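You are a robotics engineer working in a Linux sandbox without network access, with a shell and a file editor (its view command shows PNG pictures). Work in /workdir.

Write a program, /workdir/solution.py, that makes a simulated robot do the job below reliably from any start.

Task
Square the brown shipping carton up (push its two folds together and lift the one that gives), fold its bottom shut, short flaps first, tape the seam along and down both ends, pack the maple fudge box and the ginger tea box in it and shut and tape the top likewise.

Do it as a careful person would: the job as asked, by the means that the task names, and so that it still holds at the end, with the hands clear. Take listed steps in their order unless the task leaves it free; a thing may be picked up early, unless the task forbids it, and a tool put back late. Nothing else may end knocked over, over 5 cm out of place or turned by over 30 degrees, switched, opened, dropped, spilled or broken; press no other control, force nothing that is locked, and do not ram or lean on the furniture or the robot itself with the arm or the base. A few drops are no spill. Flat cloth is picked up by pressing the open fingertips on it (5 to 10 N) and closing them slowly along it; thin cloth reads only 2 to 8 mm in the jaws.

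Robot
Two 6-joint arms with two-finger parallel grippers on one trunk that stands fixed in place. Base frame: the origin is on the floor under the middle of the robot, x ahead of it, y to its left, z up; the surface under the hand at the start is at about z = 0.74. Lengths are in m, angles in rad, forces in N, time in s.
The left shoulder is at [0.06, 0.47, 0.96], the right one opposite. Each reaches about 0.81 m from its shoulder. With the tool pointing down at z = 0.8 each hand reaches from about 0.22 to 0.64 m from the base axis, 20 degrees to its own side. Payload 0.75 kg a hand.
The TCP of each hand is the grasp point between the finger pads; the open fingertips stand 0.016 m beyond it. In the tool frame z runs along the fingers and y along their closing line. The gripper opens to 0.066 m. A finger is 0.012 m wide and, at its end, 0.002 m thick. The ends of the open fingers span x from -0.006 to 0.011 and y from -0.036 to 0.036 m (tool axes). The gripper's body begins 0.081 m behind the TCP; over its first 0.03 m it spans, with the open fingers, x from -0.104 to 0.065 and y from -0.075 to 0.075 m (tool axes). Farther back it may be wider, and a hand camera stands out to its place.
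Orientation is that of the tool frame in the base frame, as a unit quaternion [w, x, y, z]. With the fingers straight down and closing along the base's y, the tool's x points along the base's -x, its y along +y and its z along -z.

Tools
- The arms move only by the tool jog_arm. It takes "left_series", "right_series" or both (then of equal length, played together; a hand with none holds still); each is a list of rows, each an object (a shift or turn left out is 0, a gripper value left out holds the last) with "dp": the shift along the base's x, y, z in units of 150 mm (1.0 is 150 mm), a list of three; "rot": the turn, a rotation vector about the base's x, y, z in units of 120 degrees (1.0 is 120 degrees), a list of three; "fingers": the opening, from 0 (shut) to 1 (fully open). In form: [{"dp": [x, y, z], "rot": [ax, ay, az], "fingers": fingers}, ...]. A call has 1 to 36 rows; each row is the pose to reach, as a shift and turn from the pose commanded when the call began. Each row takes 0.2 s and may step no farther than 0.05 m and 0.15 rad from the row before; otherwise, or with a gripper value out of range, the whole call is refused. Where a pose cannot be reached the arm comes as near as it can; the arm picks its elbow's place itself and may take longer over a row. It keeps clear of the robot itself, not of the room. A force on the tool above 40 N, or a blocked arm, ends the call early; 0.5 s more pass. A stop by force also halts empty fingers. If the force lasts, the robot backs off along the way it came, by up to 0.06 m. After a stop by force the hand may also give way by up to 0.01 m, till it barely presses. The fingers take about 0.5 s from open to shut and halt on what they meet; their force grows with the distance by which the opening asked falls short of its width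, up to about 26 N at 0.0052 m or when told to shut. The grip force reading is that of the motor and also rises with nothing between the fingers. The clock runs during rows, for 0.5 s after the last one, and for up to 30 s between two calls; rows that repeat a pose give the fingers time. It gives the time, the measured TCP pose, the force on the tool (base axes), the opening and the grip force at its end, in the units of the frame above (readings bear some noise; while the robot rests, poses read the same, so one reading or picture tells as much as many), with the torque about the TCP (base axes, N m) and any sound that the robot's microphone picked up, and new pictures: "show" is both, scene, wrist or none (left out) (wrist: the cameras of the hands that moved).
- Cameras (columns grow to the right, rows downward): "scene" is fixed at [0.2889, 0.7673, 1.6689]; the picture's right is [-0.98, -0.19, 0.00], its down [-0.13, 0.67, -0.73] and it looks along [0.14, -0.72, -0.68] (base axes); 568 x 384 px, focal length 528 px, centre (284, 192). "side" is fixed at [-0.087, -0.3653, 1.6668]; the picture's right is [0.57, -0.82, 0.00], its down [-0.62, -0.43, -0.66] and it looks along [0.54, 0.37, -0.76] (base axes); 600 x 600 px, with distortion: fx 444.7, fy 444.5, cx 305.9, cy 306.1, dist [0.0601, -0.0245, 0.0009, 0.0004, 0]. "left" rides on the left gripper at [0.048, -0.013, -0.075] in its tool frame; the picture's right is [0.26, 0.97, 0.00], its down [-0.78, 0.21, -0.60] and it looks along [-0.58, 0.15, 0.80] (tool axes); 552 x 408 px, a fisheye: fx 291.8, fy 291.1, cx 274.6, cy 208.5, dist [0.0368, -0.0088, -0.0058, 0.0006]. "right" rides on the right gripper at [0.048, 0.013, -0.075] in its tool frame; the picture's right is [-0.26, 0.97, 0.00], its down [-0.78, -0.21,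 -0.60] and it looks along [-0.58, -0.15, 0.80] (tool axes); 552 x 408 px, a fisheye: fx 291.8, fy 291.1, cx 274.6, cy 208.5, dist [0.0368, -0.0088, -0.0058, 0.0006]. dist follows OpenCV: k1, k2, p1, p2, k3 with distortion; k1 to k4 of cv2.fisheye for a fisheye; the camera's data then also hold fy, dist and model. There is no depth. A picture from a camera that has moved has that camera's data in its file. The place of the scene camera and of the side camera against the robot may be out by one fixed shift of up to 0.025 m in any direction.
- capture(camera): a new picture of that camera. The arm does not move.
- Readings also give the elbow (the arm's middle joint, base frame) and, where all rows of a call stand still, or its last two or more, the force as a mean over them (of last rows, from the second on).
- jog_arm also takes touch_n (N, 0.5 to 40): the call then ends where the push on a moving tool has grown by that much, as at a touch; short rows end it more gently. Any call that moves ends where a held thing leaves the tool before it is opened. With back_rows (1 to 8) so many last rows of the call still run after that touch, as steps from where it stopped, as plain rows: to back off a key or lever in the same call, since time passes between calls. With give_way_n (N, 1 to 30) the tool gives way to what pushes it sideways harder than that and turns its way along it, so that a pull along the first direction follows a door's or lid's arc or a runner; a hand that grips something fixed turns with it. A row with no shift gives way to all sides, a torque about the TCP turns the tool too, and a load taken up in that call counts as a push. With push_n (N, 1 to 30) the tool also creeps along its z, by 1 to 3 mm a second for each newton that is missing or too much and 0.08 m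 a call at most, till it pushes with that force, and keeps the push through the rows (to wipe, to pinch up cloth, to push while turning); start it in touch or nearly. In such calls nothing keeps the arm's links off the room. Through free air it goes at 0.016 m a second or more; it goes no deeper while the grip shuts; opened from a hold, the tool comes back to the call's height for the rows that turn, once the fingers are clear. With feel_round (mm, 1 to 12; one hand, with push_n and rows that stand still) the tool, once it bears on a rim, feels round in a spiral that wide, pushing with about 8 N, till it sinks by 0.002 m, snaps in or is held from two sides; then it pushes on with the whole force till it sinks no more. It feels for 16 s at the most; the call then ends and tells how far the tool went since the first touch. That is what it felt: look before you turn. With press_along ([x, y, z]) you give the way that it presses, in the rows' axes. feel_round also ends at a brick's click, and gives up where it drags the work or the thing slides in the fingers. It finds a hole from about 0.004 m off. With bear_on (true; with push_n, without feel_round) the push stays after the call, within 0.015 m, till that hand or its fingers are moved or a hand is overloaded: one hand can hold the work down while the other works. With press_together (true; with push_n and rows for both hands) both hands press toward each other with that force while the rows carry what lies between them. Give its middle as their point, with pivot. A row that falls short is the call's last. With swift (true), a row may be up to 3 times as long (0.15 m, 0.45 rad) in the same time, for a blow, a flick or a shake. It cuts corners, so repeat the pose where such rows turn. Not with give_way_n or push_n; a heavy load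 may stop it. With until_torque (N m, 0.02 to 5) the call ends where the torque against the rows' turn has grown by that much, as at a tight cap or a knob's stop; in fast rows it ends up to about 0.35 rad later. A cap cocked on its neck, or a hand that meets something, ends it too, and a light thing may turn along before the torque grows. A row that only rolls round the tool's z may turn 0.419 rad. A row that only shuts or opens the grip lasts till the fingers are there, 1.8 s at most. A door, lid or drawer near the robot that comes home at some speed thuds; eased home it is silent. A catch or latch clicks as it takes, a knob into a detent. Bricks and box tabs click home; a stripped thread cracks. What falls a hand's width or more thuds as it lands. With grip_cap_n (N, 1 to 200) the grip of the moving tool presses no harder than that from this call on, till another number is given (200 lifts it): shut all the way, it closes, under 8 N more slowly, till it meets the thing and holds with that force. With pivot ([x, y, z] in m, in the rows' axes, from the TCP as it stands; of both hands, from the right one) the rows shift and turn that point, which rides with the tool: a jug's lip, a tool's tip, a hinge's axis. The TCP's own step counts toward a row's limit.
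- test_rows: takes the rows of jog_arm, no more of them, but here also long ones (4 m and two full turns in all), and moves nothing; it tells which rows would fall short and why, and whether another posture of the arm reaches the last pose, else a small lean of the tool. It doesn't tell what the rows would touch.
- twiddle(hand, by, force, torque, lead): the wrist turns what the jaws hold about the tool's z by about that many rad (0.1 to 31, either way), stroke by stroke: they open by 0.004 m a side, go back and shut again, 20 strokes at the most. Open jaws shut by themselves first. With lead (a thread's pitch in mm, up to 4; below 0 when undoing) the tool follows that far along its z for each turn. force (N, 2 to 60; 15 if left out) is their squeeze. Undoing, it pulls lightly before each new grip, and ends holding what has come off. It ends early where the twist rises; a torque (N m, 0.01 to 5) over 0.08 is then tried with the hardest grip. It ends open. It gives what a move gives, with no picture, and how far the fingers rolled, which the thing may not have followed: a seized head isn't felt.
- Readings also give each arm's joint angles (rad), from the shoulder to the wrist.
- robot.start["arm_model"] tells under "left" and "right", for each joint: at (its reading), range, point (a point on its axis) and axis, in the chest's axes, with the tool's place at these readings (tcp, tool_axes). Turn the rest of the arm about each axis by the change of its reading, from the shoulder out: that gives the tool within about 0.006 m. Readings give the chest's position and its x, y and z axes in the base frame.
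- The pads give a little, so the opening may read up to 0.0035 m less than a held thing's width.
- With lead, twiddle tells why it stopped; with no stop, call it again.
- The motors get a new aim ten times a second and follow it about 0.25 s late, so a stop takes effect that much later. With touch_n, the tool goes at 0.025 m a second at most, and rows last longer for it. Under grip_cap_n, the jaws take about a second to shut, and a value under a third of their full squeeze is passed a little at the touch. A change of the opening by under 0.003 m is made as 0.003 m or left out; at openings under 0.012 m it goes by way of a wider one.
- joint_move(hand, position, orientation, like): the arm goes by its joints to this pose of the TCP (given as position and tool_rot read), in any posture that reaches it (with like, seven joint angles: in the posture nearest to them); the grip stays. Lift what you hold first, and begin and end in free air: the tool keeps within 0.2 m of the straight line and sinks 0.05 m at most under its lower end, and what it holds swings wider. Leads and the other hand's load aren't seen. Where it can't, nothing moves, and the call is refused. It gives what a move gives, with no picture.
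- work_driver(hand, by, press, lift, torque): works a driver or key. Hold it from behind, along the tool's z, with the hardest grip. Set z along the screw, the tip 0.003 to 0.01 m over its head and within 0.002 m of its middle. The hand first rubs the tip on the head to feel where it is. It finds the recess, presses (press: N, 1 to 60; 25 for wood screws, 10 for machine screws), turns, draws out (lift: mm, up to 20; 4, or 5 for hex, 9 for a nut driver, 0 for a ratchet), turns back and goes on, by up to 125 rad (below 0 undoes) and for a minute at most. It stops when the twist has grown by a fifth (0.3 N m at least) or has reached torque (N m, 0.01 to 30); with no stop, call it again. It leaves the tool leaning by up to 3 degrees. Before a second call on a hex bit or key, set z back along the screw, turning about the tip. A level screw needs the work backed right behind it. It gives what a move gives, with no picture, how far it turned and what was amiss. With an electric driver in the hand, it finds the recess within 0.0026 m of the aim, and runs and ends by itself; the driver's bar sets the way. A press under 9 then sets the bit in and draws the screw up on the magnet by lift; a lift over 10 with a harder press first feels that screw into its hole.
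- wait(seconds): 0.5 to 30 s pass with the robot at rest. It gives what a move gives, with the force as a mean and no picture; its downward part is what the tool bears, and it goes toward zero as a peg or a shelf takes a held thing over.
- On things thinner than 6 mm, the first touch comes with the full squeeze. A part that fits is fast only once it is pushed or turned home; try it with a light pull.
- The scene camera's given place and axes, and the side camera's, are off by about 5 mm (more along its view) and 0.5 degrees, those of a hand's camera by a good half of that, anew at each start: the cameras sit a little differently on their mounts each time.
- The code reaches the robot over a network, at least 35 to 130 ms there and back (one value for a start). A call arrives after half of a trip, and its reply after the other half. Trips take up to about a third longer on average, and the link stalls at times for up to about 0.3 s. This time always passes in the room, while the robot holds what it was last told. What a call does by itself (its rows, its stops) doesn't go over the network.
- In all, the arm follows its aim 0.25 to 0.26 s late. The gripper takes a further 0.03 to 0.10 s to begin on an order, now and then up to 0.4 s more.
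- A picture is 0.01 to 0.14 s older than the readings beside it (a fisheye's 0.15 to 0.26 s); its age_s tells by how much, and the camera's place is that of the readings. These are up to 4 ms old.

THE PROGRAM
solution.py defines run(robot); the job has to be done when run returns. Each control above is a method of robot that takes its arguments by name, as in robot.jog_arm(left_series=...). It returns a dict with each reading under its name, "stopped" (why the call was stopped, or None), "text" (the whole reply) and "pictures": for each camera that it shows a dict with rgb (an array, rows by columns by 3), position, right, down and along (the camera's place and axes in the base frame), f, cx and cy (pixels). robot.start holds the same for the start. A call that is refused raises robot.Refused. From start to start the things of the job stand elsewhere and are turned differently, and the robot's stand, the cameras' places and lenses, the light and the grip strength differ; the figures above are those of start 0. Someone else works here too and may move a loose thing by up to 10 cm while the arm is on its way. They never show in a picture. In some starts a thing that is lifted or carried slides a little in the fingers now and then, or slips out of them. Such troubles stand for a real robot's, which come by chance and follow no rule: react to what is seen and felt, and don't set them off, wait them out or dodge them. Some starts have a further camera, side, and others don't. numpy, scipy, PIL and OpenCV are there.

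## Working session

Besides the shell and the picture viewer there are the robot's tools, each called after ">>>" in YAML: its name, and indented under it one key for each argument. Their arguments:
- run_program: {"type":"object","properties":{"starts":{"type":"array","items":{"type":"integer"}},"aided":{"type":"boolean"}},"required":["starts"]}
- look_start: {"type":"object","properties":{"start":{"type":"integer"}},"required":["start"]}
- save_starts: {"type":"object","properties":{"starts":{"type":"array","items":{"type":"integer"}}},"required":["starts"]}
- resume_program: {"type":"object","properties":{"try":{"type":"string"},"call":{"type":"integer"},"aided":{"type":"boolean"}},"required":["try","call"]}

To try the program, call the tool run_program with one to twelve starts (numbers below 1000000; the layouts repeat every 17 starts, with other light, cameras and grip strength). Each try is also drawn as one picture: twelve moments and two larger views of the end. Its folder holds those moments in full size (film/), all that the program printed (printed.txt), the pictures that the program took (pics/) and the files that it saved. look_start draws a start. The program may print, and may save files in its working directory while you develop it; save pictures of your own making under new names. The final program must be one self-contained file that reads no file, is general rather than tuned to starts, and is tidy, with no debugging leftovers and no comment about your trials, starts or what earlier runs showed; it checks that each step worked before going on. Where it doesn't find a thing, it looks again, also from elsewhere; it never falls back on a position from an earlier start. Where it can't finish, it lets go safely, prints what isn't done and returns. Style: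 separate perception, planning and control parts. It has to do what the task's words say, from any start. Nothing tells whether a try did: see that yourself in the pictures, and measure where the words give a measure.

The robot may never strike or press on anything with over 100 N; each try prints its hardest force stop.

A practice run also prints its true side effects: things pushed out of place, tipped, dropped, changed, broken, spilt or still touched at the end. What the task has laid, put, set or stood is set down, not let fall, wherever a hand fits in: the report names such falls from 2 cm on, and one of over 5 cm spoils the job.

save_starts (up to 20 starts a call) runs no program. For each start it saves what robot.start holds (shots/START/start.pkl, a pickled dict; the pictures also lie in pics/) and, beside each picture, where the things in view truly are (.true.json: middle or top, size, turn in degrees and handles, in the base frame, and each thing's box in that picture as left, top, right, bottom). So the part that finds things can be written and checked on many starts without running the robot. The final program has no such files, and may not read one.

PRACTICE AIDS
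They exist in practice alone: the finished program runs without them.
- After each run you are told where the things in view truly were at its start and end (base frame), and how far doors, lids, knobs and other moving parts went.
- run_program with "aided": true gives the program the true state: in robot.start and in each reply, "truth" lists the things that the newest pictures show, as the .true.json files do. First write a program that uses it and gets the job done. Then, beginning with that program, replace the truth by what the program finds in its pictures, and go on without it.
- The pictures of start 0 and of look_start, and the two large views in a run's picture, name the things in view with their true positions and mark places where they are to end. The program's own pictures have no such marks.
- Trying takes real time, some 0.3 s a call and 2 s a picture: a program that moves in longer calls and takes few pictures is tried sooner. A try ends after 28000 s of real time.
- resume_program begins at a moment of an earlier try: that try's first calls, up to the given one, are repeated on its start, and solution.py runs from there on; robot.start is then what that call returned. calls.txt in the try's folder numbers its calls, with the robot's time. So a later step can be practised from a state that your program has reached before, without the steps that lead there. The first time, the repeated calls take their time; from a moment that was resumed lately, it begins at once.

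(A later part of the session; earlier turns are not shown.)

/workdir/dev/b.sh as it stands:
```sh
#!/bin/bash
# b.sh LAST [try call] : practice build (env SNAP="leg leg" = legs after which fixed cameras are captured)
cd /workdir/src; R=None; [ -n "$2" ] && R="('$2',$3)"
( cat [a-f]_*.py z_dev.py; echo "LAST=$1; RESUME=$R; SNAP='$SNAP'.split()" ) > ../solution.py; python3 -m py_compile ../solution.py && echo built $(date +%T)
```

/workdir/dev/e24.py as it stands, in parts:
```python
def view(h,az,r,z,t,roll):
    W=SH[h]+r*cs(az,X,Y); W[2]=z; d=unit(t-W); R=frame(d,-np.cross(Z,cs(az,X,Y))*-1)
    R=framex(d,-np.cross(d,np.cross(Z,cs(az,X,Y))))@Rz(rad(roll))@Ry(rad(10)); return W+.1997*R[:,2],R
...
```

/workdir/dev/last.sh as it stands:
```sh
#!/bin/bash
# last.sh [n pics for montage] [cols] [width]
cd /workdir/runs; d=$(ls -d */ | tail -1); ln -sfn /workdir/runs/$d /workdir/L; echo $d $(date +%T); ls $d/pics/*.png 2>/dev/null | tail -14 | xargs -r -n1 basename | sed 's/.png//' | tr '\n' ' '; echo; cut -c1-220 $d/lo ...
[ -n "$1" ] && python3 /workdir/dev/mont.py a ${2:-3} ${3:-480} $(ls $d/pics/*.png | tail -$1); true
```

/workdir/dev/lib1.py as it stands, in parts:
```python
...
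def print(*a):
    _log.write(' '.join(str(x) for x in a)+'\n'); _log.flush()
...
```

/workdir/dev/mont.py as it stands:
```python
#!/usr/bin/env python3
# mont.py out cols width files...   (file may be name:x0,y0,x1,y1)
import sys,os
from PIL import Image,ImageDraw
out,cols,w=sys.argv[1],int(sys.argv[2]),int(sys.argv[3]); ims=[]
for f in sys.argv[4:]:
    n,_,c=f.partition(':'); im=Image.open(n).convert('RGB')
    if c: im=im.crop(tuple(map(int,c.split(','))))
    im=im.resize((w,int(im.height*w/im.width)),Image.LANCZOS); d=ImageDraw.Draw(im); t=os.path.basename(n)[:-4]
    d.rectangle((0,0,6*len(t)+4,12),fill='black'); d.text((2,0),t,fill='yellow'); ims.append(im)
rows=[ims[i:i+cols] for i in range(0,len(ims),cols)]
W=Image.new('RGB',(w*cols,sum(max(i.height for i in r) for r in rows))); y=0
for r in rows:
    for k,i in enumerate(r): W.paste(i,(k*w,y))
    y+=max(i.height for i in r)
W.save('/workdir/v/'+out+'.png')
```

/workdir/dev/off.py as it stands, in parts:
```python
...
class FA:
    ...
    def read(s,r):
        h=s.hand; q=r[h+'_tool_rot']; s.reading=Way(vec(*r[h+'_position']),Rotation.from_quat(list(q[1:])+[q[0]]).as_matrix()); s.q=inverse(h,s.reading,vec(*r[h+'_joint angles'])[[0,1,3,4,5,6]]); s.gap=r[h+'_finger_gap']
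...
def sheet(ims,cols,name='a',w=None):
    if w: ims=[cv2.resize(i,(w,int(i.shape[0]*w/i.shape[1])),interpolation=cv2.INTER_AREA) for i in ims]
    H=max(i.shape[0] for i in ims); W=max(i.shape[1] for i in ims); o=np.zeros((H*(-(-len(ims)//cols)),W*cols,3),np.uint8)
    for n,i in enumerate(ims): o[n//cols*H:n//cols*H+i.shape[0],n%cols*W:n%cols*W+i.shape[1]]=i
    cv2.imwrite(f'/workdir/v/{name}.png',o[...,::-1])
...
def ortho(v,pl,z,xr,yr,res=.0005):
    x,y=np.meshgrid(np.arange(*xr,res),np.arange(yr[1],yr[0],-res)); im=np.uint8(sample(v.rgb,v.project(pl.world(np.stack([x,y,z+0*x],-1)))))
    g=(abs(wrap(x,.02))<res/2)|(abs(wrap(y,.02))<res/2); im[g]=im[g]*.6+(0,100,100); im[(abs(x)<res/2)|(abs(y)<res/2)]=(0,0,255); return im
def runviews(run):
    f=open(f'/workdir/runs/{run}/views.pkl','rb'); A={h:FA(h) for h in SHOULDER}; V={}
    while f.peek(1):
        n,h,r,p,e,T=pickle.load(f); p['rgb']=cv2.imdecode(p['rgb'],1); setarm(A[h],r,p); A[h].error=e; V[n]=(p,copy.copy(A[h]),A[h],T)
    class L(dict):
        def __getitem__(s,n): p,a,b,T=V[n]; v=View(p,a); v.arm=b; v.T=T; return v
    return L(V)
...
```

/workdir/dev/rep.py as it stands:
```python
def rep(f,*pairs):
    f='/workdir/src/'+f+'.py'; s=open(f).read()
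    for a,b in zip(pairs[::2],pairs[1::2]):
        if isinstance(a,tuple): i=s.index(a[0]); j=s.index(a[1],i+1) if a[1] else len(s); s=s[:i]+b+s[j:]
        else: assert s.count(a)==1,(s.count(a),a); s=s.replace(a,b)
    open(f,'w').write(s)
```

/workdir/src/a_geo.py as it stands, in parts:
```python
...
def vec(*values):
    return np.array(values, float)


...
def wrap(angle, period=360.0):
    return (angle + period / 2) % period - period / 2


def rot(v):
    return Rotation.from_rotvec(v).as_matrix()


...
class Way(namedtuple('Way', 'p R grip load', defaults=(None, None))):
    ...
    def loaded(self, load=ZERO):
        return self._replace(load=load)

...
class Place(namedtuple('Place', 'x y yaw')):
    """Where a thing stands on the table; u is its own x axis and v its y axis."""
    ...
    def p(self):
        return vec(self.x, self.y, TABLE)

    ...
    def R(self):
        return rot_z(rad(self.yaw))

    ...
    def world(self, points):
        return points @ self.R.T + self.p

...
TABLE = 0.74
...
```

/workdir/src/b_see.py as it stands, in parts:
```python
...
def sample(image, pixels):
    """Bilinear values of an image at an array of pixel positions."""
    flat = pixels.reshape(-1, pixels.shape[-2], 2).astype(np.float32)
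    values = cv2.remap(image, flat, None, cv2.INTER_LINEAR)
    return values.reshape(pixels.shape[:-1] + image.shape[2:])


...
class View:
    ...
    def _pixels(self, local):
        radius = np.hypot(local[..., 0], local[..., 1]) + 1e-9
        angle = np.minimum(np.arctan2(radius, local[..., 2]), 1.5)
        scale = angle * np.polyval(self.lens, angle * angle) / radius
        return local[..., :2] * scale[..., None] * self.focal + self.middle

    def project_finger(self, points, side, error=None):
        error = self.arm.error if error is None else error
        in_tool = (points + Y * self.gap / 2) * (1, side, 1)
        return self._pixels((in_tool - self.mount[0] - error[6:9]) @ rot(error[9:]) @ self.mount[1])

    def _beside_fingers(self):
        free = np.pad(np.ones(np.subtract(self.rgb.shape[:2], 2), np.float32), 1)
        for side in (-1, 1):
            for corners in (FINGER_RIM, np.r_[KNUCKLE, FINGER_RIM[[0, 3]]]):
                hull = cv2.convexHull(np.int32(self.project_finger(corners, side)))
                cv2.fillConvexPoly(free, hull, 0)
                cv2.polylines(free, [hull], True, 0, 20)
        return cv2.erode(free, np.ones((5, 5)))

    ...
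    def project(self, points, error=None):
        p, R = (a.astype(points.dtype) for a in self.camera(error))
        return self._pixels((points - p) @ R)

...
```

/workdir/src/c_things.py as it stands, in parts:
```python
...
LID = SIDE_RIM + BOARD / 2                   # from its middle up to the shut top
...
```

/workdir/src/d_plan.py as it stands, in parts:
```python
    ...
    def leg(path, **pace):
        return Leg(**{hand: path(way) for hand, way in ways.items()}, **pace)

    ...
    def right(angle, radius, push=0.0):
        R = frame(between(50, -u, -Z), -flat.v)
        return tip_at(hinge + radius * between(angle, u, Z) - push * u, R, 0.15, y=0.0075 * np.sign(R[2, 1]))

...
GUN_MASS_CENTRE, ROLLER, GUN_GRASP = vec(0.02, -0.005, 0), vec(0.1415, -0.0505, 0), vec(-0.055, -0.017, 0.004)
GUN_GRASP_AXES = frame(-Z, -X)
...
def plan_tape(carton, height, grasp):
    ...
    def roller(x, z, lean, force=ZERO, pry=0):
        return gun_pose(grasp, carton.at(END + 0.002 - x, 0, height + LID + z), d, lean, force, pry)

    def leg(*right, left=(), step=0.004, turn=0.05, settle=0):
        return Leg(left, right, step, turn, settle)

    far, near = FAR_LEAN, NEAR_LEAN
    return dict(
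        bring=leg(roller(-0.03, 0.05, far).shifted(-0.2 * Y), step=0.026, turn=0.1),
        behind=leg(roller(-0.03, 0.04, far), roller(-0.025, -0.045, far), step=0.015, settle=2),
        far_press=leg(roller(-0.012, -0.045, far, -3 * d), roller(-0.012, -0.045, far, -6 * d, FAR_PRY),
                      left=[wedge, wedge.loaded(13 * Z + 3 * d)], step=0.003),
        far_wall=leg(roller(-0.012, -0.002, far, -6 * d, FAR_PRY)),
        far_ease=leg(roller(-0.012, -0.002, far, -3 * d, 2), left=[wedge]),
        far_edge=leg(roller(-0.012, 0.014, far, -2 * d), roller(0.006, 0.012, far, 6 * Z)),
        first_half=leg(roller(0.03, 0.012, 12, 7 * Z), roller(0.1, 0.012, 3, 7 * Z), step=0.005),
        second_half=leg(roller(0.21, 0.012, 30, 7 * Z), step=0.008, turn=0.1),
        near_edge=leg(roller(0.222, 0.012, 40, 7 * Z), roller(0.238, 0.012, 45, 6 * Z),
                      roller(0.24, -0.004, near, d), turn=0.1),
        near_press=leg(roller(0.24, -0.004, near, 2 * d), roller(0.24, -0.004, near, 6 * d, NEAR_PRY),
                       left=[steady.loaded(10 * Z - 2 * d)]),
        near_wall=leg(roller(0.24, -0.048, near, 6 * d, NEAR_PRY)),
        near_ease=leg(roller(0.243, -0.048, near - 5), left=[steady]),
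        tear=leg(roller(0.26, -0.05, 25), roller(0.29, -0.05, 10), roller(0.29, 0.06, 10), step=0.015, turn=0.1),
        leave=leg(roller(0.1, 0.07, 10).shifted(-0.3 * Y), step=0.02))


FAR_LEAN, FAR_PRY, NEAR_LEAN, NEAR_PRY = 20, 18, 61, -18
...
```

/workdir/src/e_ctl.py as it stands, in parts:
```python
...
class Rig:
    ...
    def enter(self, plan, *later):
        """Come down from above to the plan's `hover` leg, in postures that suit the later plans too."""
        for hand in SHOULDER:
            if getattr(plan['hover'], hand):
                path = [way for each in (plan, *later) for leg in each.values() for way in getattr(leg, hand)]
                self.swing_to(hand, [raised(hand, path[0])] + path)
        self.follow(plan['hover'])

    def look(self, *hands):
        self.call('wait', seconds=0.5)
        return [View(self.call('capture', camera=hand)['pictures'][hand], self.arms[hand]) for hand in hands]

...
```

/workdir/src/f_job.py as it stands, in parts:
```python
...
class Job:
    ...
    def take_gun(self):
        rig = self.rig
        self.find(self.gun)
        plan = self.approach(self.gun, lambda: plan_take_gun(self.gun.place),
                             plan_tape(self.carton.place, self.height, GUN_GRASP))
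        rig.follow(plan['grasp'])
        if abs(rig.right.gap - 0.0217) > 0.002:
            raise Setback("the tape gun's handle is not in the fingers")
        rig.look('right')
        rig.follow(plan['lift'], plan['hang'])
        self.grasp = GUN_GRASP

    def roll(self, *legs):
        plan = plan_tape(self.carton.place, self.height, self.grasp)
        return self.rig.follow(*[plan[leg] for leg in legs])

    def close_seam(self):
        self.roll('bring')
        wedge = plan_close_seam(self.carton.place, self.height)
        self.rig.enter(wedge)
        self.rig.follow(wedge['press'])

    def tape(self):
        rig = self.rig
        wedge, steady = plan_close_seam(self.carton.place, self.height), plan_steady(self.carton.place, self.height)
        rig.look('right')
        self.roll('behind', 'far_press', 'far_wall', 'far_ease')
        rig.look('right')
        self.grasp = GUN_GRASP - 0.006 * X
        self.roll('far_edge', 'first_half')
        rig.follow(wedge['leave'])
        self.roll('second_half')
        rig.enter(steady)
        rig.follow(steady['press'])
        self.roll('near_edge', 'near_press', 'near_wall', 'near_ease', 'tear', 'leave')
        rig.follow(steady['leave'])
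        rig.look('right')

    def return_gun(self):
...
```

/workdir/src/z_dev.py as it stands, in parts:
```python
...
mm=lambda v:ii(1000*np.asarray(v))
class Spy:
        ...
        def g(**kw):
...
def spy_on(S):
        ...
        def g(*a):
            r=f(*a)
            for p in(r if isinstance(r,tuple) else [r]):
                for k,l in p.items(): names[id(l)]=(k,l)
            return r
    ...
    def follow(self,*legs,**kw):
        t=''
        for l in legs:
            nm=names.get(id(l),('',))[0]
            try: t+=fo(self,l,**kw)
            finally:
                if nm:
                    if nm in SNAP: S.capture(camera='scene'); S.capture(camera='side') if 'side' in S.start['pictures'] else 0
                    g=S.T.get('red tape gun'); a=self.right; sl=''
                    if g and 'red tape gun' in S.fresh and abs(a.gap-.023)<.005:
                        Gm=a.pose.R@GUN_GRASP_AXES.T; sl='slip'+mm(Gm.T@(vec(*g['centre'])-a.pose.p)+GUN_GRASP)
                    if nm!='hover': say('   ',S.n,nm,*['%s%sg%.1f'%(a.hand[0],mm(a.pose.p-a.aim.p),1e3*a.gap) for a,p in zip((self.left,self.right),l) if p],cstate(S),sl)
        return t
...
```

```bash
cd /workdir/dev; ./last.sh 6
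```

```text
059_start4/ 19:01:45
382_right 386_right 391_right 394_right 403_right 408_scene 412_right 427_scene 433_right 442_left 443_right 447_left 452_left 460_left 
STEP 6 take_gun call 160 t 0
  see w90 163 red 0.03 (460,-554) -11.5 s0.73 [('(457,-556)', -12.0)]
   approach 168 (1,-1,0) -0.4 (74) 
    169 grasp r(1,1,-2)g21.8 C(434,-74,866) az-4 w88 b(88,88,42,46) t(0,0,1,0) slip(-4,-3,2)
    172 lift r(2,1,-1)g21.8  slip(-4,0,6)
    173 hang r(2,2,-2)g21.8  slip(-5,4,6)
STEP 7 close_seam call 173 t 299
    174 bring r(-2,4,3)g21.8  slip(-6,4,7)
    178 press l(1,-1,2)g31.5 C(434,-76,866) az-4 w89 b(90,90,90,90) t(0,0,3,-1) slip(-7,4,8)
STEP 8 tape call 178 t 310
    182 behind r(-1,1,0)g21.8 C(434,-76,866) az-4 w89 b(90,90,90,90) t(0,0,3,-2) slip(-8,4,7)
    184 far_press l(1,-1,2)g31.3 r(3,-1,-1)g25.9 C(434,-76,866) az-4 w88 b(90,90,90,90) t(0,0,3,-2) slip(-12,17,8)
    ! 185 heard: rip, rip
    185 far_wall r(-4,5,2)g26.5  slip(-13,18,8)
    186 far_ease l(1,-1,2)g31.3 r(-7,9,4)g22.1 C(434,-76,866) az-4 w88 b(90,90,90,90) t(0,0,3,-1) slip(-3,7,7)
    189 far_edge r(3,0,-8)g21.8  slip(-2,4,6)
    ! 190 heard: rip, rip
    190 first_half r(3,-1,-8)g21.8  slip(-3,4,7)
    ! 191 heard: rip
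    191 leave l(2,0,2)g30.2 C(434,-75,866) az-4 w88 b(90,90,90,90) t(0,0,3,-1) slip(-2,4,6)
    ! 192 heard: rip, rip, rip
    192 second_half r(4,0,-8)g21.8 C(434,-74,866) az-4 w88 b(90,90,90,90) t(0,0,2,0) slip(-1,5,7)
    197 press l(2,0,1)g65.9  slip(-1,4,7)
    199 near_edge r(3,0,1)g21.8 C(434,-76,866) az-4 w88 b(90,90,90,90) t(0,0,3,-1) slip(1,4,7)
    ! 200 heard: snap
    200 near_press l(-4,-6,1)g66.1 r(16,-3,-2)g21.8 C(434,-74,866) az-4 w88 b(90,90,90,90) t(0,0,2,0) slip(3,3,7)
    202 near_wall r(19,-2,1)g21.8  slip(3,3,7)
    ! 203 heard: rip
    203 near_ease l(2,-1,1)g66.1 r(3,0,5)g24.1  slip(-1,15,7)
    ! 204 heard: rip, rip
    204 tear r(0,-1,-1)g21.8 C(434,-72,866) az-4 w88 b(90,90,90,90) t(0,0,0,1) slip(3,4,8)
    ! 205 heard: snap
    205 leave r(-1,0,-1)g21.8  slip(6,3,7)
    206 leave l(2,2,0)g66.1 C(434,-72,866) az-4 w88 b(90,90,90,90) t(0,0,0,2) slip(6,4,7)
STEP 9 return_gun call 208 t 380
    209 bring r(1,-1,-4)g21.8  slip(9,0,5)
    210 lay r(1,-2,-3)g21.8  slip(8,-1,4)
    211 leave r(0,1,-7)g52.7  
  see w90 218 brown 0.03 (431,-71) -4.6 s0.55 
   check_carton 218 (0,0,0) 0.0 (61,53) (99,99,96,99)
STEP 10 turn_over call 218 t 401
   approach 226 (1,-1,0) 0.4 (61,41) (99,99,96,99)
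    227 squeeze l(1,-1,1)g66.1 r(0,1,0)g65.9 C(435,-72,866) az-5 w88 b(90,90,90,90) t(0,0,0,1) 
    228 lift l(2,-2,0)g66.1 r(0,1,0)g65.7 C(436,-73,947) az-4 w88 b(90,90,90,90) t(0,0,0,1) 
    230 roll l(2,-2,1)g66.1 r(0,1,-2)g65.7 C(432,-72,953) az176 w88 b(90,90,90,90) t(0,0,0,1) 
    231 lower l(1,-1,2)g66.1 r(-2,1,1)g65.7 C(431,-72,854) az176 w88 b(90,90,90,90) t(0,0,0,1) 
    232 land l(1,-1,-1)g66.1 r(-1,0,-2)g65.7 C(432,-72,792) az176 w88 b(90,90,90,90) t(0,0,0,1) 
    233 leave l(1,0,1)g66.1 r(1,0,1)g65.7  
  see w90 239 brown 0.03 (430,-71) -4.9 s0.66 
   check_carton 239 (0,0,0) 0.0 (67,66) (0,0,3,3)
STEP 11 swing call 239 t 443
   approach 244 (0,0,0) -0.1 (28) (0,0,3,3)
    245 pinch r(0,-2,0)g2.3 C(432,-74,794) az175 w88 b(90,90,90,90) t(0,0,0,1) 
    246 slide r(-2,0,-1)g2.3 C(401,18,793) az90 w88 b(90,90,90,90) t(0,0,0,1) 
    247 leave r(-2,-1,-4)g33.5 C(401,18,792) az90 w88 b(90,90,90,90) t(0,0,0,1) 
  see w90 254 brown 0.03 (399,20) -89.9 s0.60 
   check_carton 254 (0,0,0) -0.0 (58,61) (0,0,0,0)
STEP 12 <lambda> call 254 t 468
  see w90 257 orange 0.03 (500,341) 41.7 s0.83 [('(497,339)', -138.0)]
   approach 261 (-3,-1,0) -0.1 (87) 
    263 lower l(0,0,-1)g66.1  
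    264 grasp l(-1,0,-2)g47.0  
    265 lift l(-3,1,-6)g47.0  
    268 carry l(1,1,0)g47.0  
    271 stand l(3,1,7)g47.0 C(402,18,793) az90 w88 b(90,90,90,90) t 
    272 leave l(-1,-3,4)g56.0 C(401,18,792) az91 w88 b(90,90,90,90) t(0,0,0,-1) 
  see w90 278 brown 0.03 (400,20) -90.2 s0.59 
   check_carton 278 (0,0,0) 0.0 (58,61) (0,0,0,0)
STEP 13 <lambda> call 278 t 506
  see w90 281 purple 0.03 (418,426) 41.9 s0.77 [('(419,426)', -138.0)]
  posture left (7,0,95,0,84,49) margin 0.22 reach 0.611
   approach 287 (0,1,0) -0.3 (78) 
    289 lower l(1,0,1)g66.1  
    290 grasp l(0,0,0)g50.9  
    291 lift l(-1,0,-2)g50.9  
    294 carry l(1,0,-1)g50.9  
    297 stand l(0,-1,10)g50.9  
    298 leave l(-8,4,4)g59.9 C(404,16,792) az91 w88 b(90,90,90,90) t(0,0,0,-1) 
  see w90 304 brown 0.03 (403,19) -89.5 s0.57 
   check_carton 304 (0,0,0) -0.2 (56,60) (3,0,0,0)
STEP 14 fold call 304 t 547
  posture right (41,27,57,11,86,41) margin 0.20 reach 0.603
   approach 311 (-1,0,0) 0.4 (34,43) (3,0,0,0)
    312 lower l(0,1,1)g0.0 r(0,0,0)g66.1  
    313 fold l(5,4,0)g0.0 r(4,-3,-2)g66.1 C(404,16,792) az91 w88 b(90,90,90,90) t(87,88,0,-1) 
    315 hold l(0,1,-2)g0.0 r(3,-2,-4)g65.9 C(404,16,792) az91 w88 b(90,90,90,90) t(97,96,0,-1) 
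    316 leave l(-2,-1,0)g0.0 C(404,16,792) az91 w88 b(90,90,90,90) t(96,93,0,-1) 
    321 pinch l(0,-1,0)g2.3 C(404,16,792) az91 w88 b(90,90,90,90) t(96,93,-1,-1) 
    322 near l(-1,-1,4)g2.5 C(404,16,792) az91 w88 b(90,90,90,90) t(96,93,76,-1) 
    324 cross r(-2,2,-4)g0.0 C(404,16,792) az91 w88 b(90,90,90,90) t(89,88,76,-1) 
    326 far r(6,0,6)g0.0 C(404,16,792) az91 w88 b(90,90,90,90) t(89,89,76,79) 
    327 ease l(-1,-1,1)g2.3 r(-2,2,-2)g0.0 C(404,16,792) az91 w88 b(90,90,90,90) t(88,87,54,45) 
    328 slide l(-4,-3,0)g2.5 C(435,-78,792) az174 w88 b(90,90,90,90) t(88,87,55,45) 
    329 leave l(0,0,-1)g19.4 C(435,-78,792) az174 w88 b(90,90,90,90) t(87,87,43,45) 
  see w90 336 brown 0.03 (433,-77) -5.9 s0.71 
   check_carton 336 (0,0,0) -0.2 (75,73) (90,87,45,45)
STEP 15 take_gun call 336 t 627
  see w90 339 red 0.03 (464,-556) -11.6 s0.74 [('(461,-558)', -12.0)]
   approach 344 (1,-1,0) -0.4 (74) 
    345 grasp r(0,3,-1)g21.8  slip(-2,-2,1)
    348 lift r(0,2,1)g21.8  slip(-2,0,4)
    349 hang r(1,4,0)g21.8  slip(-4,3,4)
STEP 16 close_seam call 349 t 650
    350 bring r(-1,3,3)g21.8  slip(-5,4,5)
    354 press l(1,2,2)g30.8 C(435,-78,792) az174 w88 b(90,90,90,90) t(90,90,90,90) slip(-5,3,5)
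STEP 17 tape call 354 t 660
    358 behind r(0,1,1)g21.8  slip(-6,3,4)
    360 far_press l(1,2,2)g30.6 r(0,-1,-1)g25.9  slip(-12,18,5)
    ! 361 heard: rip, rip
    361 far_wall r(-4,3,-4)g26.5 C(435,-78,792) az174 w89 b(90,90,90,90) t(90,90,90,90) slip(-11,20,5)
    ! 362 heard: rip
    362 far_ease l(1,2,2)g30.6 r(-8,9,4)g22.3 C(435,-78,792) az174 w88 b(90,90,90,90) t(90,90,90,90) slip(-1,7,5)
    365 far_edge r(2,-2,-9)g21.8  slip(0,5,5)
    ! 366 heard: rip, rip
    366 first_half r(3,-2,-6)g21.8  slip(0,4,4)
    367 leave l(1,0,1)g29.3  slip(0,4,5)
    ! 368 heard: rip, rip, rip, rip
    368 second_half r(1,-1,-8)g21.8  slip(1,5,6)
    373 press l(-1,0,0)g65.9  slip(0,5,5)
    375 near_edge r(3,0,-1)g21.8  slip(3,5,5)
    ! 376 heard: snap
    376 near_press l(-6,-6,0)g66.1 r(17,-3,-3)g21.8  slip(4,4,5)
    378 near_wall r(18,-3,-2)g21.8  slip(4,4,5)
    ! 379 heard: rip
    379 near_ease l(-1,-1,1)g66.1 r(2,1,3)g24.5  slip(0,17,6)
    ! 380 heard: rip, rip, snap
    380 tear r(0,-1,-3)g21.8  slip(5,3,7)
    381 leave r(0,0,-3)g21.8  slip(8,3,5)
    382 leave l(3,2,1)g66.1  slip(8,3,6)
STEP 18 return_gun call 384 t 732
    385 bring r(-2,1,-4)g21.8  slip(11,-1,4)
    386 lay r(0,-1,-2)g21.8  slip(11,-1,3)
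    387 leave r(0,1,-6)g52.7  
  see w90 394 brown 0.03 (433,-77) -6.2 s0.59 
   check_carton 394 (0,0,0) 0.0 (64,57) (99,99,99,96)
STEP 19 restore_tray call 394 t 752
  see w90 397 green 0.03 (453,385) 41.5 s0.76 [('(456,385)', -138.0)]
   approach 402 (-1,-1,0) 0.2 (47) 
    403 pinch l(2,-1,0)g3.8  
    404 slide l(3,12,1)g3.8  
    405 leave l(-2,-2,-2)g26.8  
  see w90 410 green 0.03 (496,222) 44.8 s0.85 [('(498,222)', -135.0)]
```

```bash
cd /workdir/L; ls pics | grep scene | grep png | tr '\n' ' '; python3 ../../dev/mont.py a 2 700 pics/408_scene.png:150,40,450,290 pics/427_scene.png:200,80,500,330 pics/442_left.png pics/443_right.png; sed -n 139,150p /workdir/dev/st.py | cut -c1-260
```

```text
219_scene.png 239_scene.png 408_scene.png 427_scene.png     b.go(left=[free(P),up(P,.04*Z),up(P,.04*Z),up(P,.05*Z+.2*f)],step=.015); C(b); print('calls',b.n)
    R=framex(cs(45,cs(20,-f,u),-Z),Z); Lq=lambda z,F,H=0:tip(m+(.0523+z)*Z-.03*d+.04*f,R,g=1,x=-.005,F=F*Z-H*d)
    b.go(right=W(.21,.012,30,7*Z),step=.008); Gs(b)
    b.enter('left',[up(Lq(.05,0),.12*f),Lq(0,0)]); b.go(left=[Lq(.05,0),Lq(.015,0)],settle=1); b.go(left=[Lq(0,0),Lq(0,10)],step=.004); print('calls',b.n)
    b.go(right=[W(.222,.012,40,7*Z),W(.238,.012,45,6*Z),W(.24,-.004,62,d)],step=.004); Gs(b)
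    b.go(right=[W(.24,-.004,62,2*d),W(.24,-.004,62,6*d,-18)],left=Lq(0,10,2),astep=.05); Gs(b)
    b.go(right=W(.24,-.047,58,6*d,-20),step=.004); Gs(b); b.cap('scene'); print('calls',b.n)
    b.go(right=[W(.243,-.047,55)],left=Lq(0,10),astep=.05)
    for x,z,a in((.26,-.05,20),(.29,-.05,0),(.31,-.05,0),(.31,-.02,0),(.31,.01,0)):
        r=b.go(right=[W(x,z,a)]*3,step=.015); Gs(b)
        if 'snap' in r['text']: break
    b.go(right=[W(.29,.05,10),up(W(.1,.07,10),-.3*Y)],step=.015); b.go(left=[Lq(0,0),Lq(.05,0),up(Lq(.05,0),.1*f)])
```

View /workdir/v/a.png

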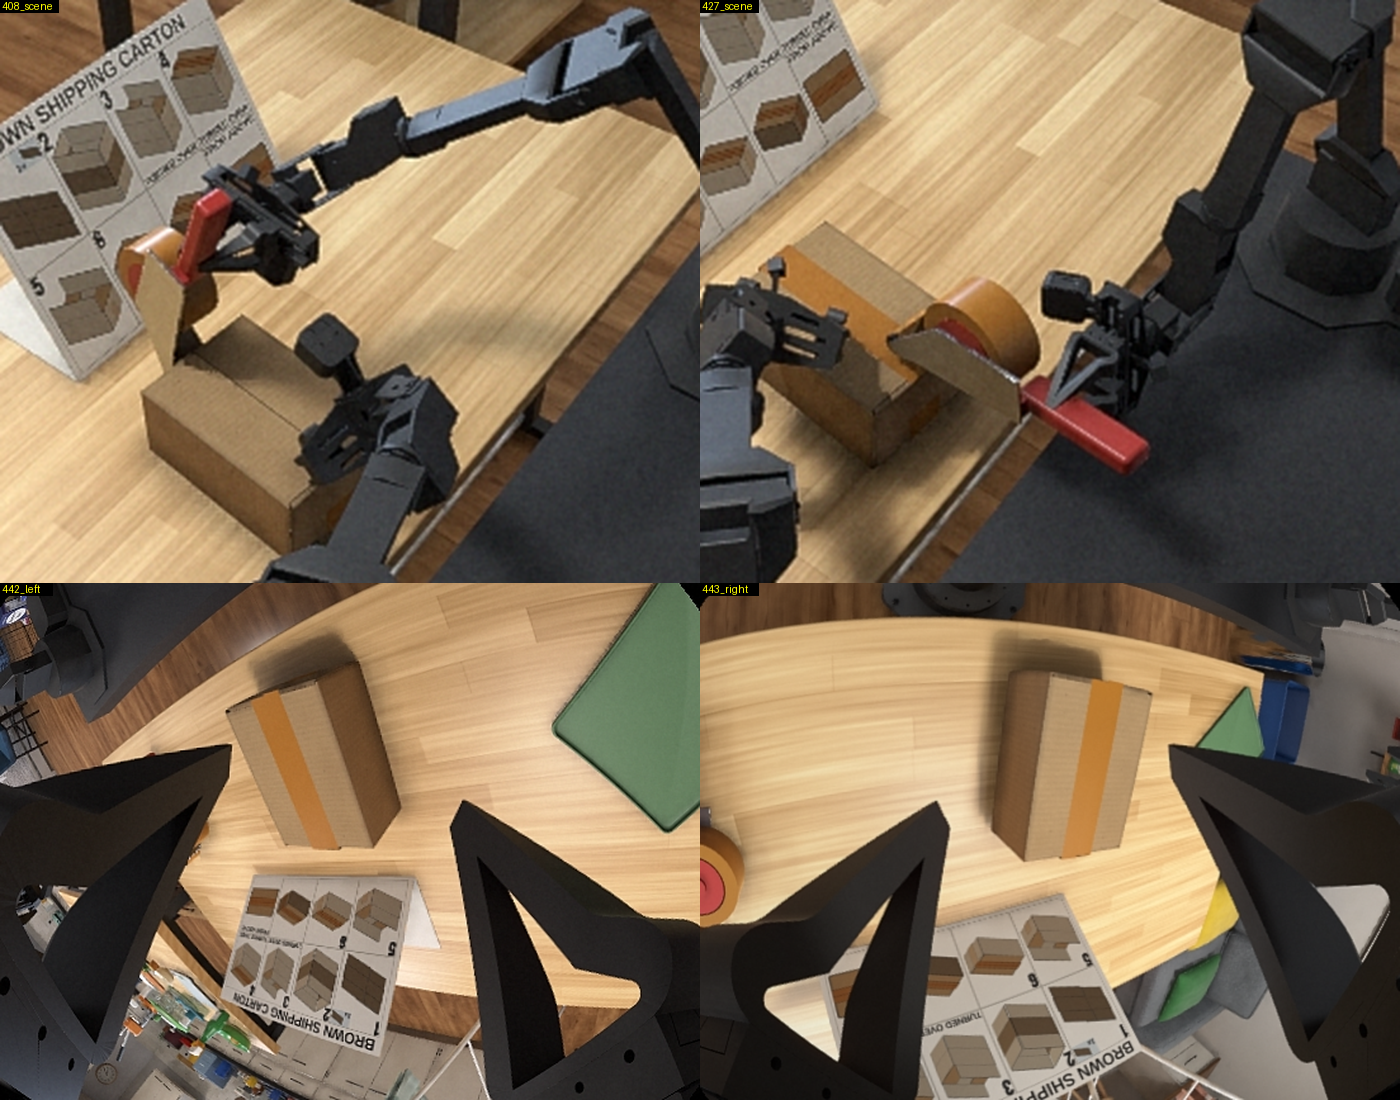

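```bash
cd /workdir/dev; cat > g1.py <<'E'
exec(open('off.py').read())
V=runviews('059_start4'); ims=[]
for n in V.keys():
    v=V[n] if dict.__getitem__(V,n)[1].gap<.03 and dict.__getitem__(V,n)[1].gap>.02 and dict.__getitem__(V,n)[1].hand=='right' else None
    if v is None: continue
    im=np.uint8(v.rgb).copy()
    def px(g): 
        t=(g-GUN_GRASP)@GUN_GRASP_AXES; e=v.arm.error
        return v._pixels((t-v.mount[0]-e[6:9])@rot(e[9:])@v.mount[1])
    xs=np.arange(-.09,0,.0005); P=px(np.c_[xs,0*xs-.017,0*xs+.015]); hsv=sample(v.hsv,P[None])[0]
    red=((hsv[:,0]+25)%360<=36)&(hsv[:,1]>.2); print(n,'end',xs[np.argmax(np.cumsum(red-.5))])
    for x in np.arange(-.09,0,.01): cv2.circle(im,tuple(np.int32(px(vec(x,-.017,.015))).tolist()),2,(0,255,255),-1)
    ims.append(im[60:400,170:400])
sheet(ims,8,w=180)
E
python3 g1.py
```

```text
171 end -0.02799999999999994
180 end -0.028999999999999942
188 end -0.022499999999999937
208 end -0.01649999999999993
347 end -0.02799999999999994
356 end -0.04499999999999996
364 end -0.04499999999999996
384 end -0.01549999999999993
```

View /workdir/v/a.png

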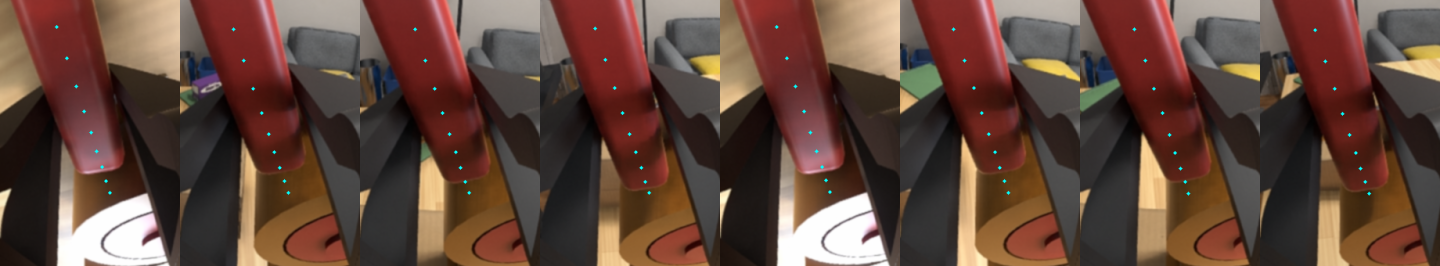

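```bash
cd /workdir/dev; python3 - <<'E'
from rep import rep
rep('b_see',("    def project_finger(","    def _beside"),'''    def project_held(self, points, error=None):
        """The pixels of points given in the tool's axes."""
        error = self.arm.error if error is None else error
        return self._pixels((points - self.mount[0] - error[6:9]) @ rot(error[9:]) @ self.mount[1])

    def project_finger(self, points, side, error=None):
        return self.project_held((points + Y * self.gap / 2) * (1, side, 1), error)

''')
open('/workdir/src/c_things.py','a').write('''

def handle_slip(view):
    """How far the held gun has slid forward, from where its red handle meets the yellowish roll."""
    slips = np.arange(-0.02, 0.04, 0.0005)
    lines = np.array([[(-0.03 - slip, y, -0.011) for slip in slips] for y in (-0.003, -0.001, 0.001)])
    red, green, blue = sample(view.rgb, view.project_held(lines)).mean(0).T
    rise = np.convolve((green - blue) / (red + 20), [1] * 5 + [-1] * 5, 'valid')
    return slips[rise.argmax() + 5]
''')
rep('d_plan',("        far_edge=leg(","        near_ease=leg("),'''        far_edge=leg(roller(-0.012, 0.014, far, -2 * d), roller(0.006, 0.012, far, 6 * Z),
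                     roller(0.02, 0.012, 15, 7 * Z)),
        first_half=leg(roller(0.1, 0.012, 3, 7 * Z), step=0.005),
        second_half=leg(roller(0.18, 0.012, 25, 7 * Z), roller(0.21, 0.012, 40, 7 * Z), step=0.008, turn=0.1),
        near_edge=leg(roller(0.222, 0.012, 42, 7 * Z), roller(0.238, 0.012, 45, 6 * Z),
                      roller(0.24, -0.012, near, d), turn=0.1),
        near_press=leg(roller(0.24, -0.012, near, 2 * d), roller(0.24, -0.012, near, 6 * d, NEAR_PRY),
                       left=[steady.loaded(10 * Z - 2 * d)]),
        near_wall=leg(roller(0.24, -0.05, near, 6 * d, NEAR_PRY)),
''')
rep('f_job',("        rig.look('right')\n        rig.follow(plan['lift']","    def roll("),'''        rig.follow(plan['lift'], plan['hang'])
        self.see_grasp()

    def see_grasp(self):
        self.grasp = GUN_GRASP - handle_slip(*self.rig.look('right')) * X

    def feel_grasp(self):
        """Correct the gun's seat in the fingers from the hand's height while the roller bears on the lid."""
        pose = self.rig.right.pose
        up = GUN_GRASP_AXES @ pose.R[2]
        roller_height = pose.p[2] + up @ (ROLLER - self.grasp) - TABLE
        self.grasp = self.grasp + up * (roller_height - self.height - LID - 0.012)

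''',("        rig.look('right')\n        self.roll('behind'","        rig.enter(steady)"),'''        self.see_grasp()
        self.roll('behind', 'far_press', 'far_wall', 'far_ease')
        self.see_grasp()
        self.roll('far_edge')
        self.feel_grasp()
        self.roll('first_half')
        self.feel_grasp()
        rig.follow(wedge['leave'])
        self.roll('second_half')
        self.feel_grasp()
''',"""        rig.follow(steady['leave'])
        rig.look('right')
""","""        rig.follow(steady['leave'])
        self.see_grasp()
""")
rep('z_dev',"sl='slip'+mm(Gm.T@(vec(*g['centre'])-a.pose.p)+GUN_GRASP)","sl='slip'+mm(Gm.T@(vec(*g['centre'])-a.pose.p)+GUN_GRASP)+mm(GUN_GRASP-getattr(S.job,'grasp',GUN_GRASP))")
E
cat >> g1.py <<'E'
print([round(1e3*handle_slip(V[n]),1) for n in (171,180,188,208,347,356,364,384)])
E
python3 g1.py | tail -1; SNAP="near_press near_wall" ./b.sh 9 059_start4 178
```

```text
[np.float64(-1.5), np.float64(-2.0), np.float64(5.0), np.float64(11.0), np.float64(-1.5), np.float64(-2.0), np.float64(4.5), np.float64(12.0)]
built 19:10:49
```

>>> resume_program:
  try: "059_start4"
  call: 178
  aided: true

```text
start 4: the program ran to its end; ended at 369 s after 27 calls; force stops 0; side effects: parcel tray was pushed out of place; parcel left is still touched; parcel left top is still touched; parcel gun is still touched; parcel right is still touched; picture: runs/060_start4/film.png
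truly, at the start (base frame, m): brown shipping carton middle [0.447, -0.125, 0.742], turned -91.0 degrees; maple fudge box middle [0.535, 0.16, 0.78], turned -136.0 degrees; brown shipping carton inside top [0.403, -0.124, 0.818], turned -91.0 degrees; ginger tea box middle [0.454, 0.244, 0.779], turned -136.0 degrees; treat tray middle [0.492, 0.204, 0.745], turned -136.0 degrees; brown shipping carton back bottom flap middle [0.355, -0.273, 0.751], turned to 0.0 degrees (shut 90.0, open 0.0); brown shipping carton front bottom flap middle [0.359, -0.123, 0.742], turned to 0.0 degrees (shut 90.0, open 0.0); brown shipping carton left bottom flap middle [0.363, -0.088, 0.748], turned to 0.0 degrees (shut 90.0, open 0.0); brown shipping carton right bottom flap middle [0.358, -0.308, 0.744], turned to -0.0 degrees (shut 90.0, open 0.0); brown shipping carton back wall middle [0.444, -0.275, 0.751], turned to 178.0 degrees (shut 90.0, open 0.0); brown shipping carton left wall middle [0.448, -0.09, 0.748], turned to 2.0 degrees (shut 90.0, open 0.0); brown shipping carton right wall middle [0.443, -0.311, 0.744], turned to 2.0 degrees (shut 90.0, open 0.0); brown shipping carton left top flap middle [0.533, -0.092, 0.748], turned to 0.0 degrees (shut 90.0, open 0.0); brown shipping carton back top flap middle [0.532, -0.277, 0.751], turned to 0.0 degrees (shut 90.0, open 0.0); brown shipping carton front top flap middle [0.536, -0.128, 0.742], turned to 0.0 degrees (shut 90.0, open 0.0); brown shipping carton right top flap middle [0.528, -0.312, 0.744], turned to -0.0 degrees (shut 90.0, open 0.0)
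truly, at the end (base frame, m): brown shipping carton middle [0.287, -0.102, 0.866], turned 2.0 degrees; maple fudge box middle [0.497, 0.339, 0.78], turned -138.0 degrees; brown shipping carton inside top [0.284, -0.026, 0.911], turned 2.0 degrees; ginger tea box middle [0.419, 0.426, 0.779], turned -138.0 degrees; red tape gun middle [0.341, -0.07, 1.029], turned 5.0 degrees; brown shipping carton right bottom flap middle [0.361, -0.021, 0.913], turned to 89.7 degrees (shut 90.0, open 0.0); brown shipping carton right top flap middle [0.399, -0.021, 0.782], turned to 0.0 degrees (shut 90.0, open 0.0); brown shipping carton front bottom flap middle [0.286, -0.064, 0.917], turned to 89.8 degrees (shut 90.0, open 0.0); brown shipping carton left bottom flap middle [0.214, -0.03, 0.913], turned to 89.7 degrees (shut 90.0, open 0.0); brown shipping carton back bottom flap middle [0.289, 0.013, 0.918], turned to 89.4 degrees (shut 90.0, open 0.0); brown shipping carton back wall middle [0.287, 0.051, 0.866], turned to 92.4 degrees (shut 90.0, open 0.0); brown shipping carton back top flap middle [0.287, 0.051, 0.778], turned to 0.9 degrees (shut 90.0, open 0.0); brown shipping carton left wall middle [0.176, -0.03, 0.866], turned to 87.6 degrees (shut 90.0, open 0.0); brown shipping carton front top flap middle [0.287, -0.102, 0.778], turned to -0.0 degrees (shut 90.0, open 0.0); brown shipping carton left top flap middle [0.176, -0.03, 0.782], turned to 0.5 degrees (shut 90.0, open 0.0); carton leaflet middle [0.777, -0.246, 0.873], turned -91.0 degrees
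truly, parts that move: brown shipping carton back bottom flap turns from 90 (shut) to 0 (open) degrees: 0 at the start, 0 to 90.3 on the way, 89.4 at the end; brown shipping carton front bottom flap turns from 90 (shut) to 0 (open) degrees: 0 at the start, 0 to 90.3 on the way, 89.8 at the end; brown shipping carton left bottom flap turns from 90 (shut) to 0 (open) degrees: 0 at the start, 0 to 90 on the way, 89.7 at the end; brown shipping carton right bottom flap turns from 90 (shut) to 0 (open) degrees: -0 at the start, -0 to 90 on the way, 89.7 at the end; brown shipping carton back wall turns from 90 (shut) to 0 (open) degrees: 178 at the start, 90.2 to 178 on the way, 92.4 at the end; brown shipping carton left wall turns from 90 (shut) to 0 (open) degrees: 2 at the start, 2 to 89.8 on the way, 87.6 at the end; brown shipping carton right wall turns from 90 (shut) to 0 (open) degrees: 2 at the start, 2 to 89.8 on the way, 87.6 at the end; brown shipping carton left top flap turns from 90 (shut) to 0 (open) degrees: 0 at the start, 0 to 0.5 on the way, 0.5 at the end
```

```bash
cd /workdir/dev; ./last.sh; cd ../L; python3 ../../dev/mont.py a 2 600 $(ls pics/*scene.png | sed 's/$/:200,60,500,310/')
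```

```text
060_start4/ 19:14:06
215_right 224_right 238_scene 240_scene 243_scene 
STEP 8 tape call 178 t 0
    183 behind r(1,-1,-1)g21.8 C(434,-76,866) az-4 w89 b(90,90,90,90) t(0,0,3,-2) slip(-8,4,7)(-2,0,0)
    184 far_press l(1,-1,2)g31.3 r(3,-1,-2)g25.9 C(434,-76,866) az-4 w88 b(90,90,90,90) t(0,0,3,-2) slip(-13,17,7)(-2,0,0)
    ! 185 heard: rip
    185 far_wall r(-1,2,-4)g26.3  slip(-14,18,7)(-2,0,0)
    ! 186 heard: rip
    186 far_ease l(2,-1,2)g31.3 r(-7,7,5)g22.1 C(434,-76,866) az-4 w88 b(90,90,90,90) t(0,0,4,-2) slip(-3,6,8)(-2,0,0)
    189 far_edge r(11,-9,-15)g21.8  slip(-2,5,6)(5,0,0)
    190 first_half r(14,-13,-6)g26.8  slip(-7,23,6)(-8,4,0)
    ! 191 heard: snap
    191 leave l(3,2,2)g30.2 C(295,-27,866) az6 w89 b(90,90,90,90) t(0,0,1,-1) slip(7,4,3)(-15,5,0)
    192 second_half r(15,-7,-14)g24.8 C(284,-31,874) az0 w89 b(90,90,90,90) t(0,0,1,0) slip(7,19,1)(-15,5,0)
    197 press l(2,7,-21)g65.5 C(283,-31,874) az0 w89 b(90,90,90,90) t(0,0,1,0) slip(7,19,1)(-25,14,0)
    198 near_edge r(27,-6,2)g26.3 C(280,-29,880) az1 w88 b(90,90,90,90) t(0,0,1,0) slip(6,25,-2)(-25,14,0)
    200 near_press l(-1,8,-31)g65.5 r(23,-5,2)g21.8 C(281,-29,879) az1 w88 b(90,90,90,90) t(0,0,1,0) slip(19,4,-3)(-25,14,0)
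    202 near_wall r(20,-2,7)g22.3 C(282,-28,874) az2 w88 b(90,90,90,89) t(0,0,1,0) slip(18,7,-2)(-25,14,0)
    203 near_ease l(0,10,-34)g65.5 r(13,-3,6)g27.5 C(282,-28,873) az2 w87 b(90,90,90,89) t(0,0,1,0) slip(11,30,-1)(-25,14,0)
    ! 204 stopped in row 11 (right hand): the arm was blocked; the commanded pose is now the measured one
    204 tear r(0,0,0)g28.6 C(287,-26,866) az2 w87 b(90,90,90,89) t(0,0,0,1) 
FAIL a move ended early (stopped in row 11 (right hand): the arm was blocked; the commanded pose is now the measured one)
```

View /workdir/v/a.png

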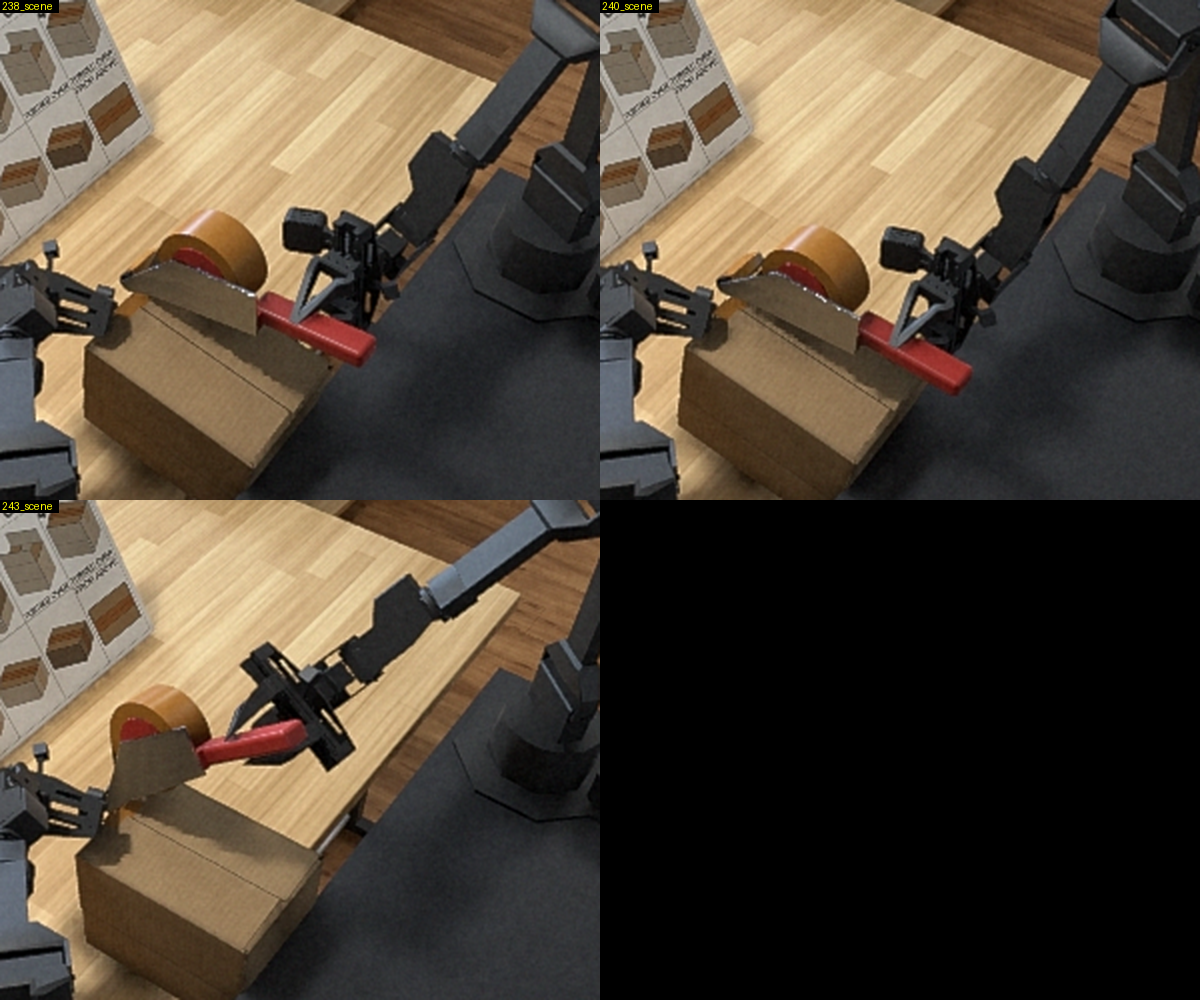

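```bash
cd /workdir/dev
cat >> off.py <<'E'
def wallpic(v,pl,end,top,res=.0005):
    y,z=np.meshgrid(np.arange(-.09,.09,res),np.arange(top+.01,max(top-.12,-.01),-res)); im=np.uint8((1.5*sample(v.rgb,v.project(pl.world(np.stack([0*y+end*.114,y,z],-1))))).clip(0,255))
    g=(abs(wrap(z-top,.01))<res/2)&(abs(y)>.06); im[g]=(0,255,255); return im
E
cat > g2.py <<'E'
exec(open('off.py').read())
V=runviews('059_start4'); ims=[]
for n,e in((253,-1),(254,1)): ims.append(wallpic(V[n],Place(.399,.020,-89.9),e,.1045))
for n,e in((217,-1),(238,-1)): ims.append(wallpic(V[n],Place(.431,-.071,-4.6),e,.178 if n<230 else .1045))
v=V[163]; ims.append(ortho(v,Place(.460,-.554,-11.6),.003,(-.03,.17),(-.07,.06)));ims.append(ortho(v,Place(.460,-.554,-11.6),.054,(-.03,.17),(-.07,.06)))
sheet(ims,3)
E
python3 g2.py
```

```text
(no output)
```

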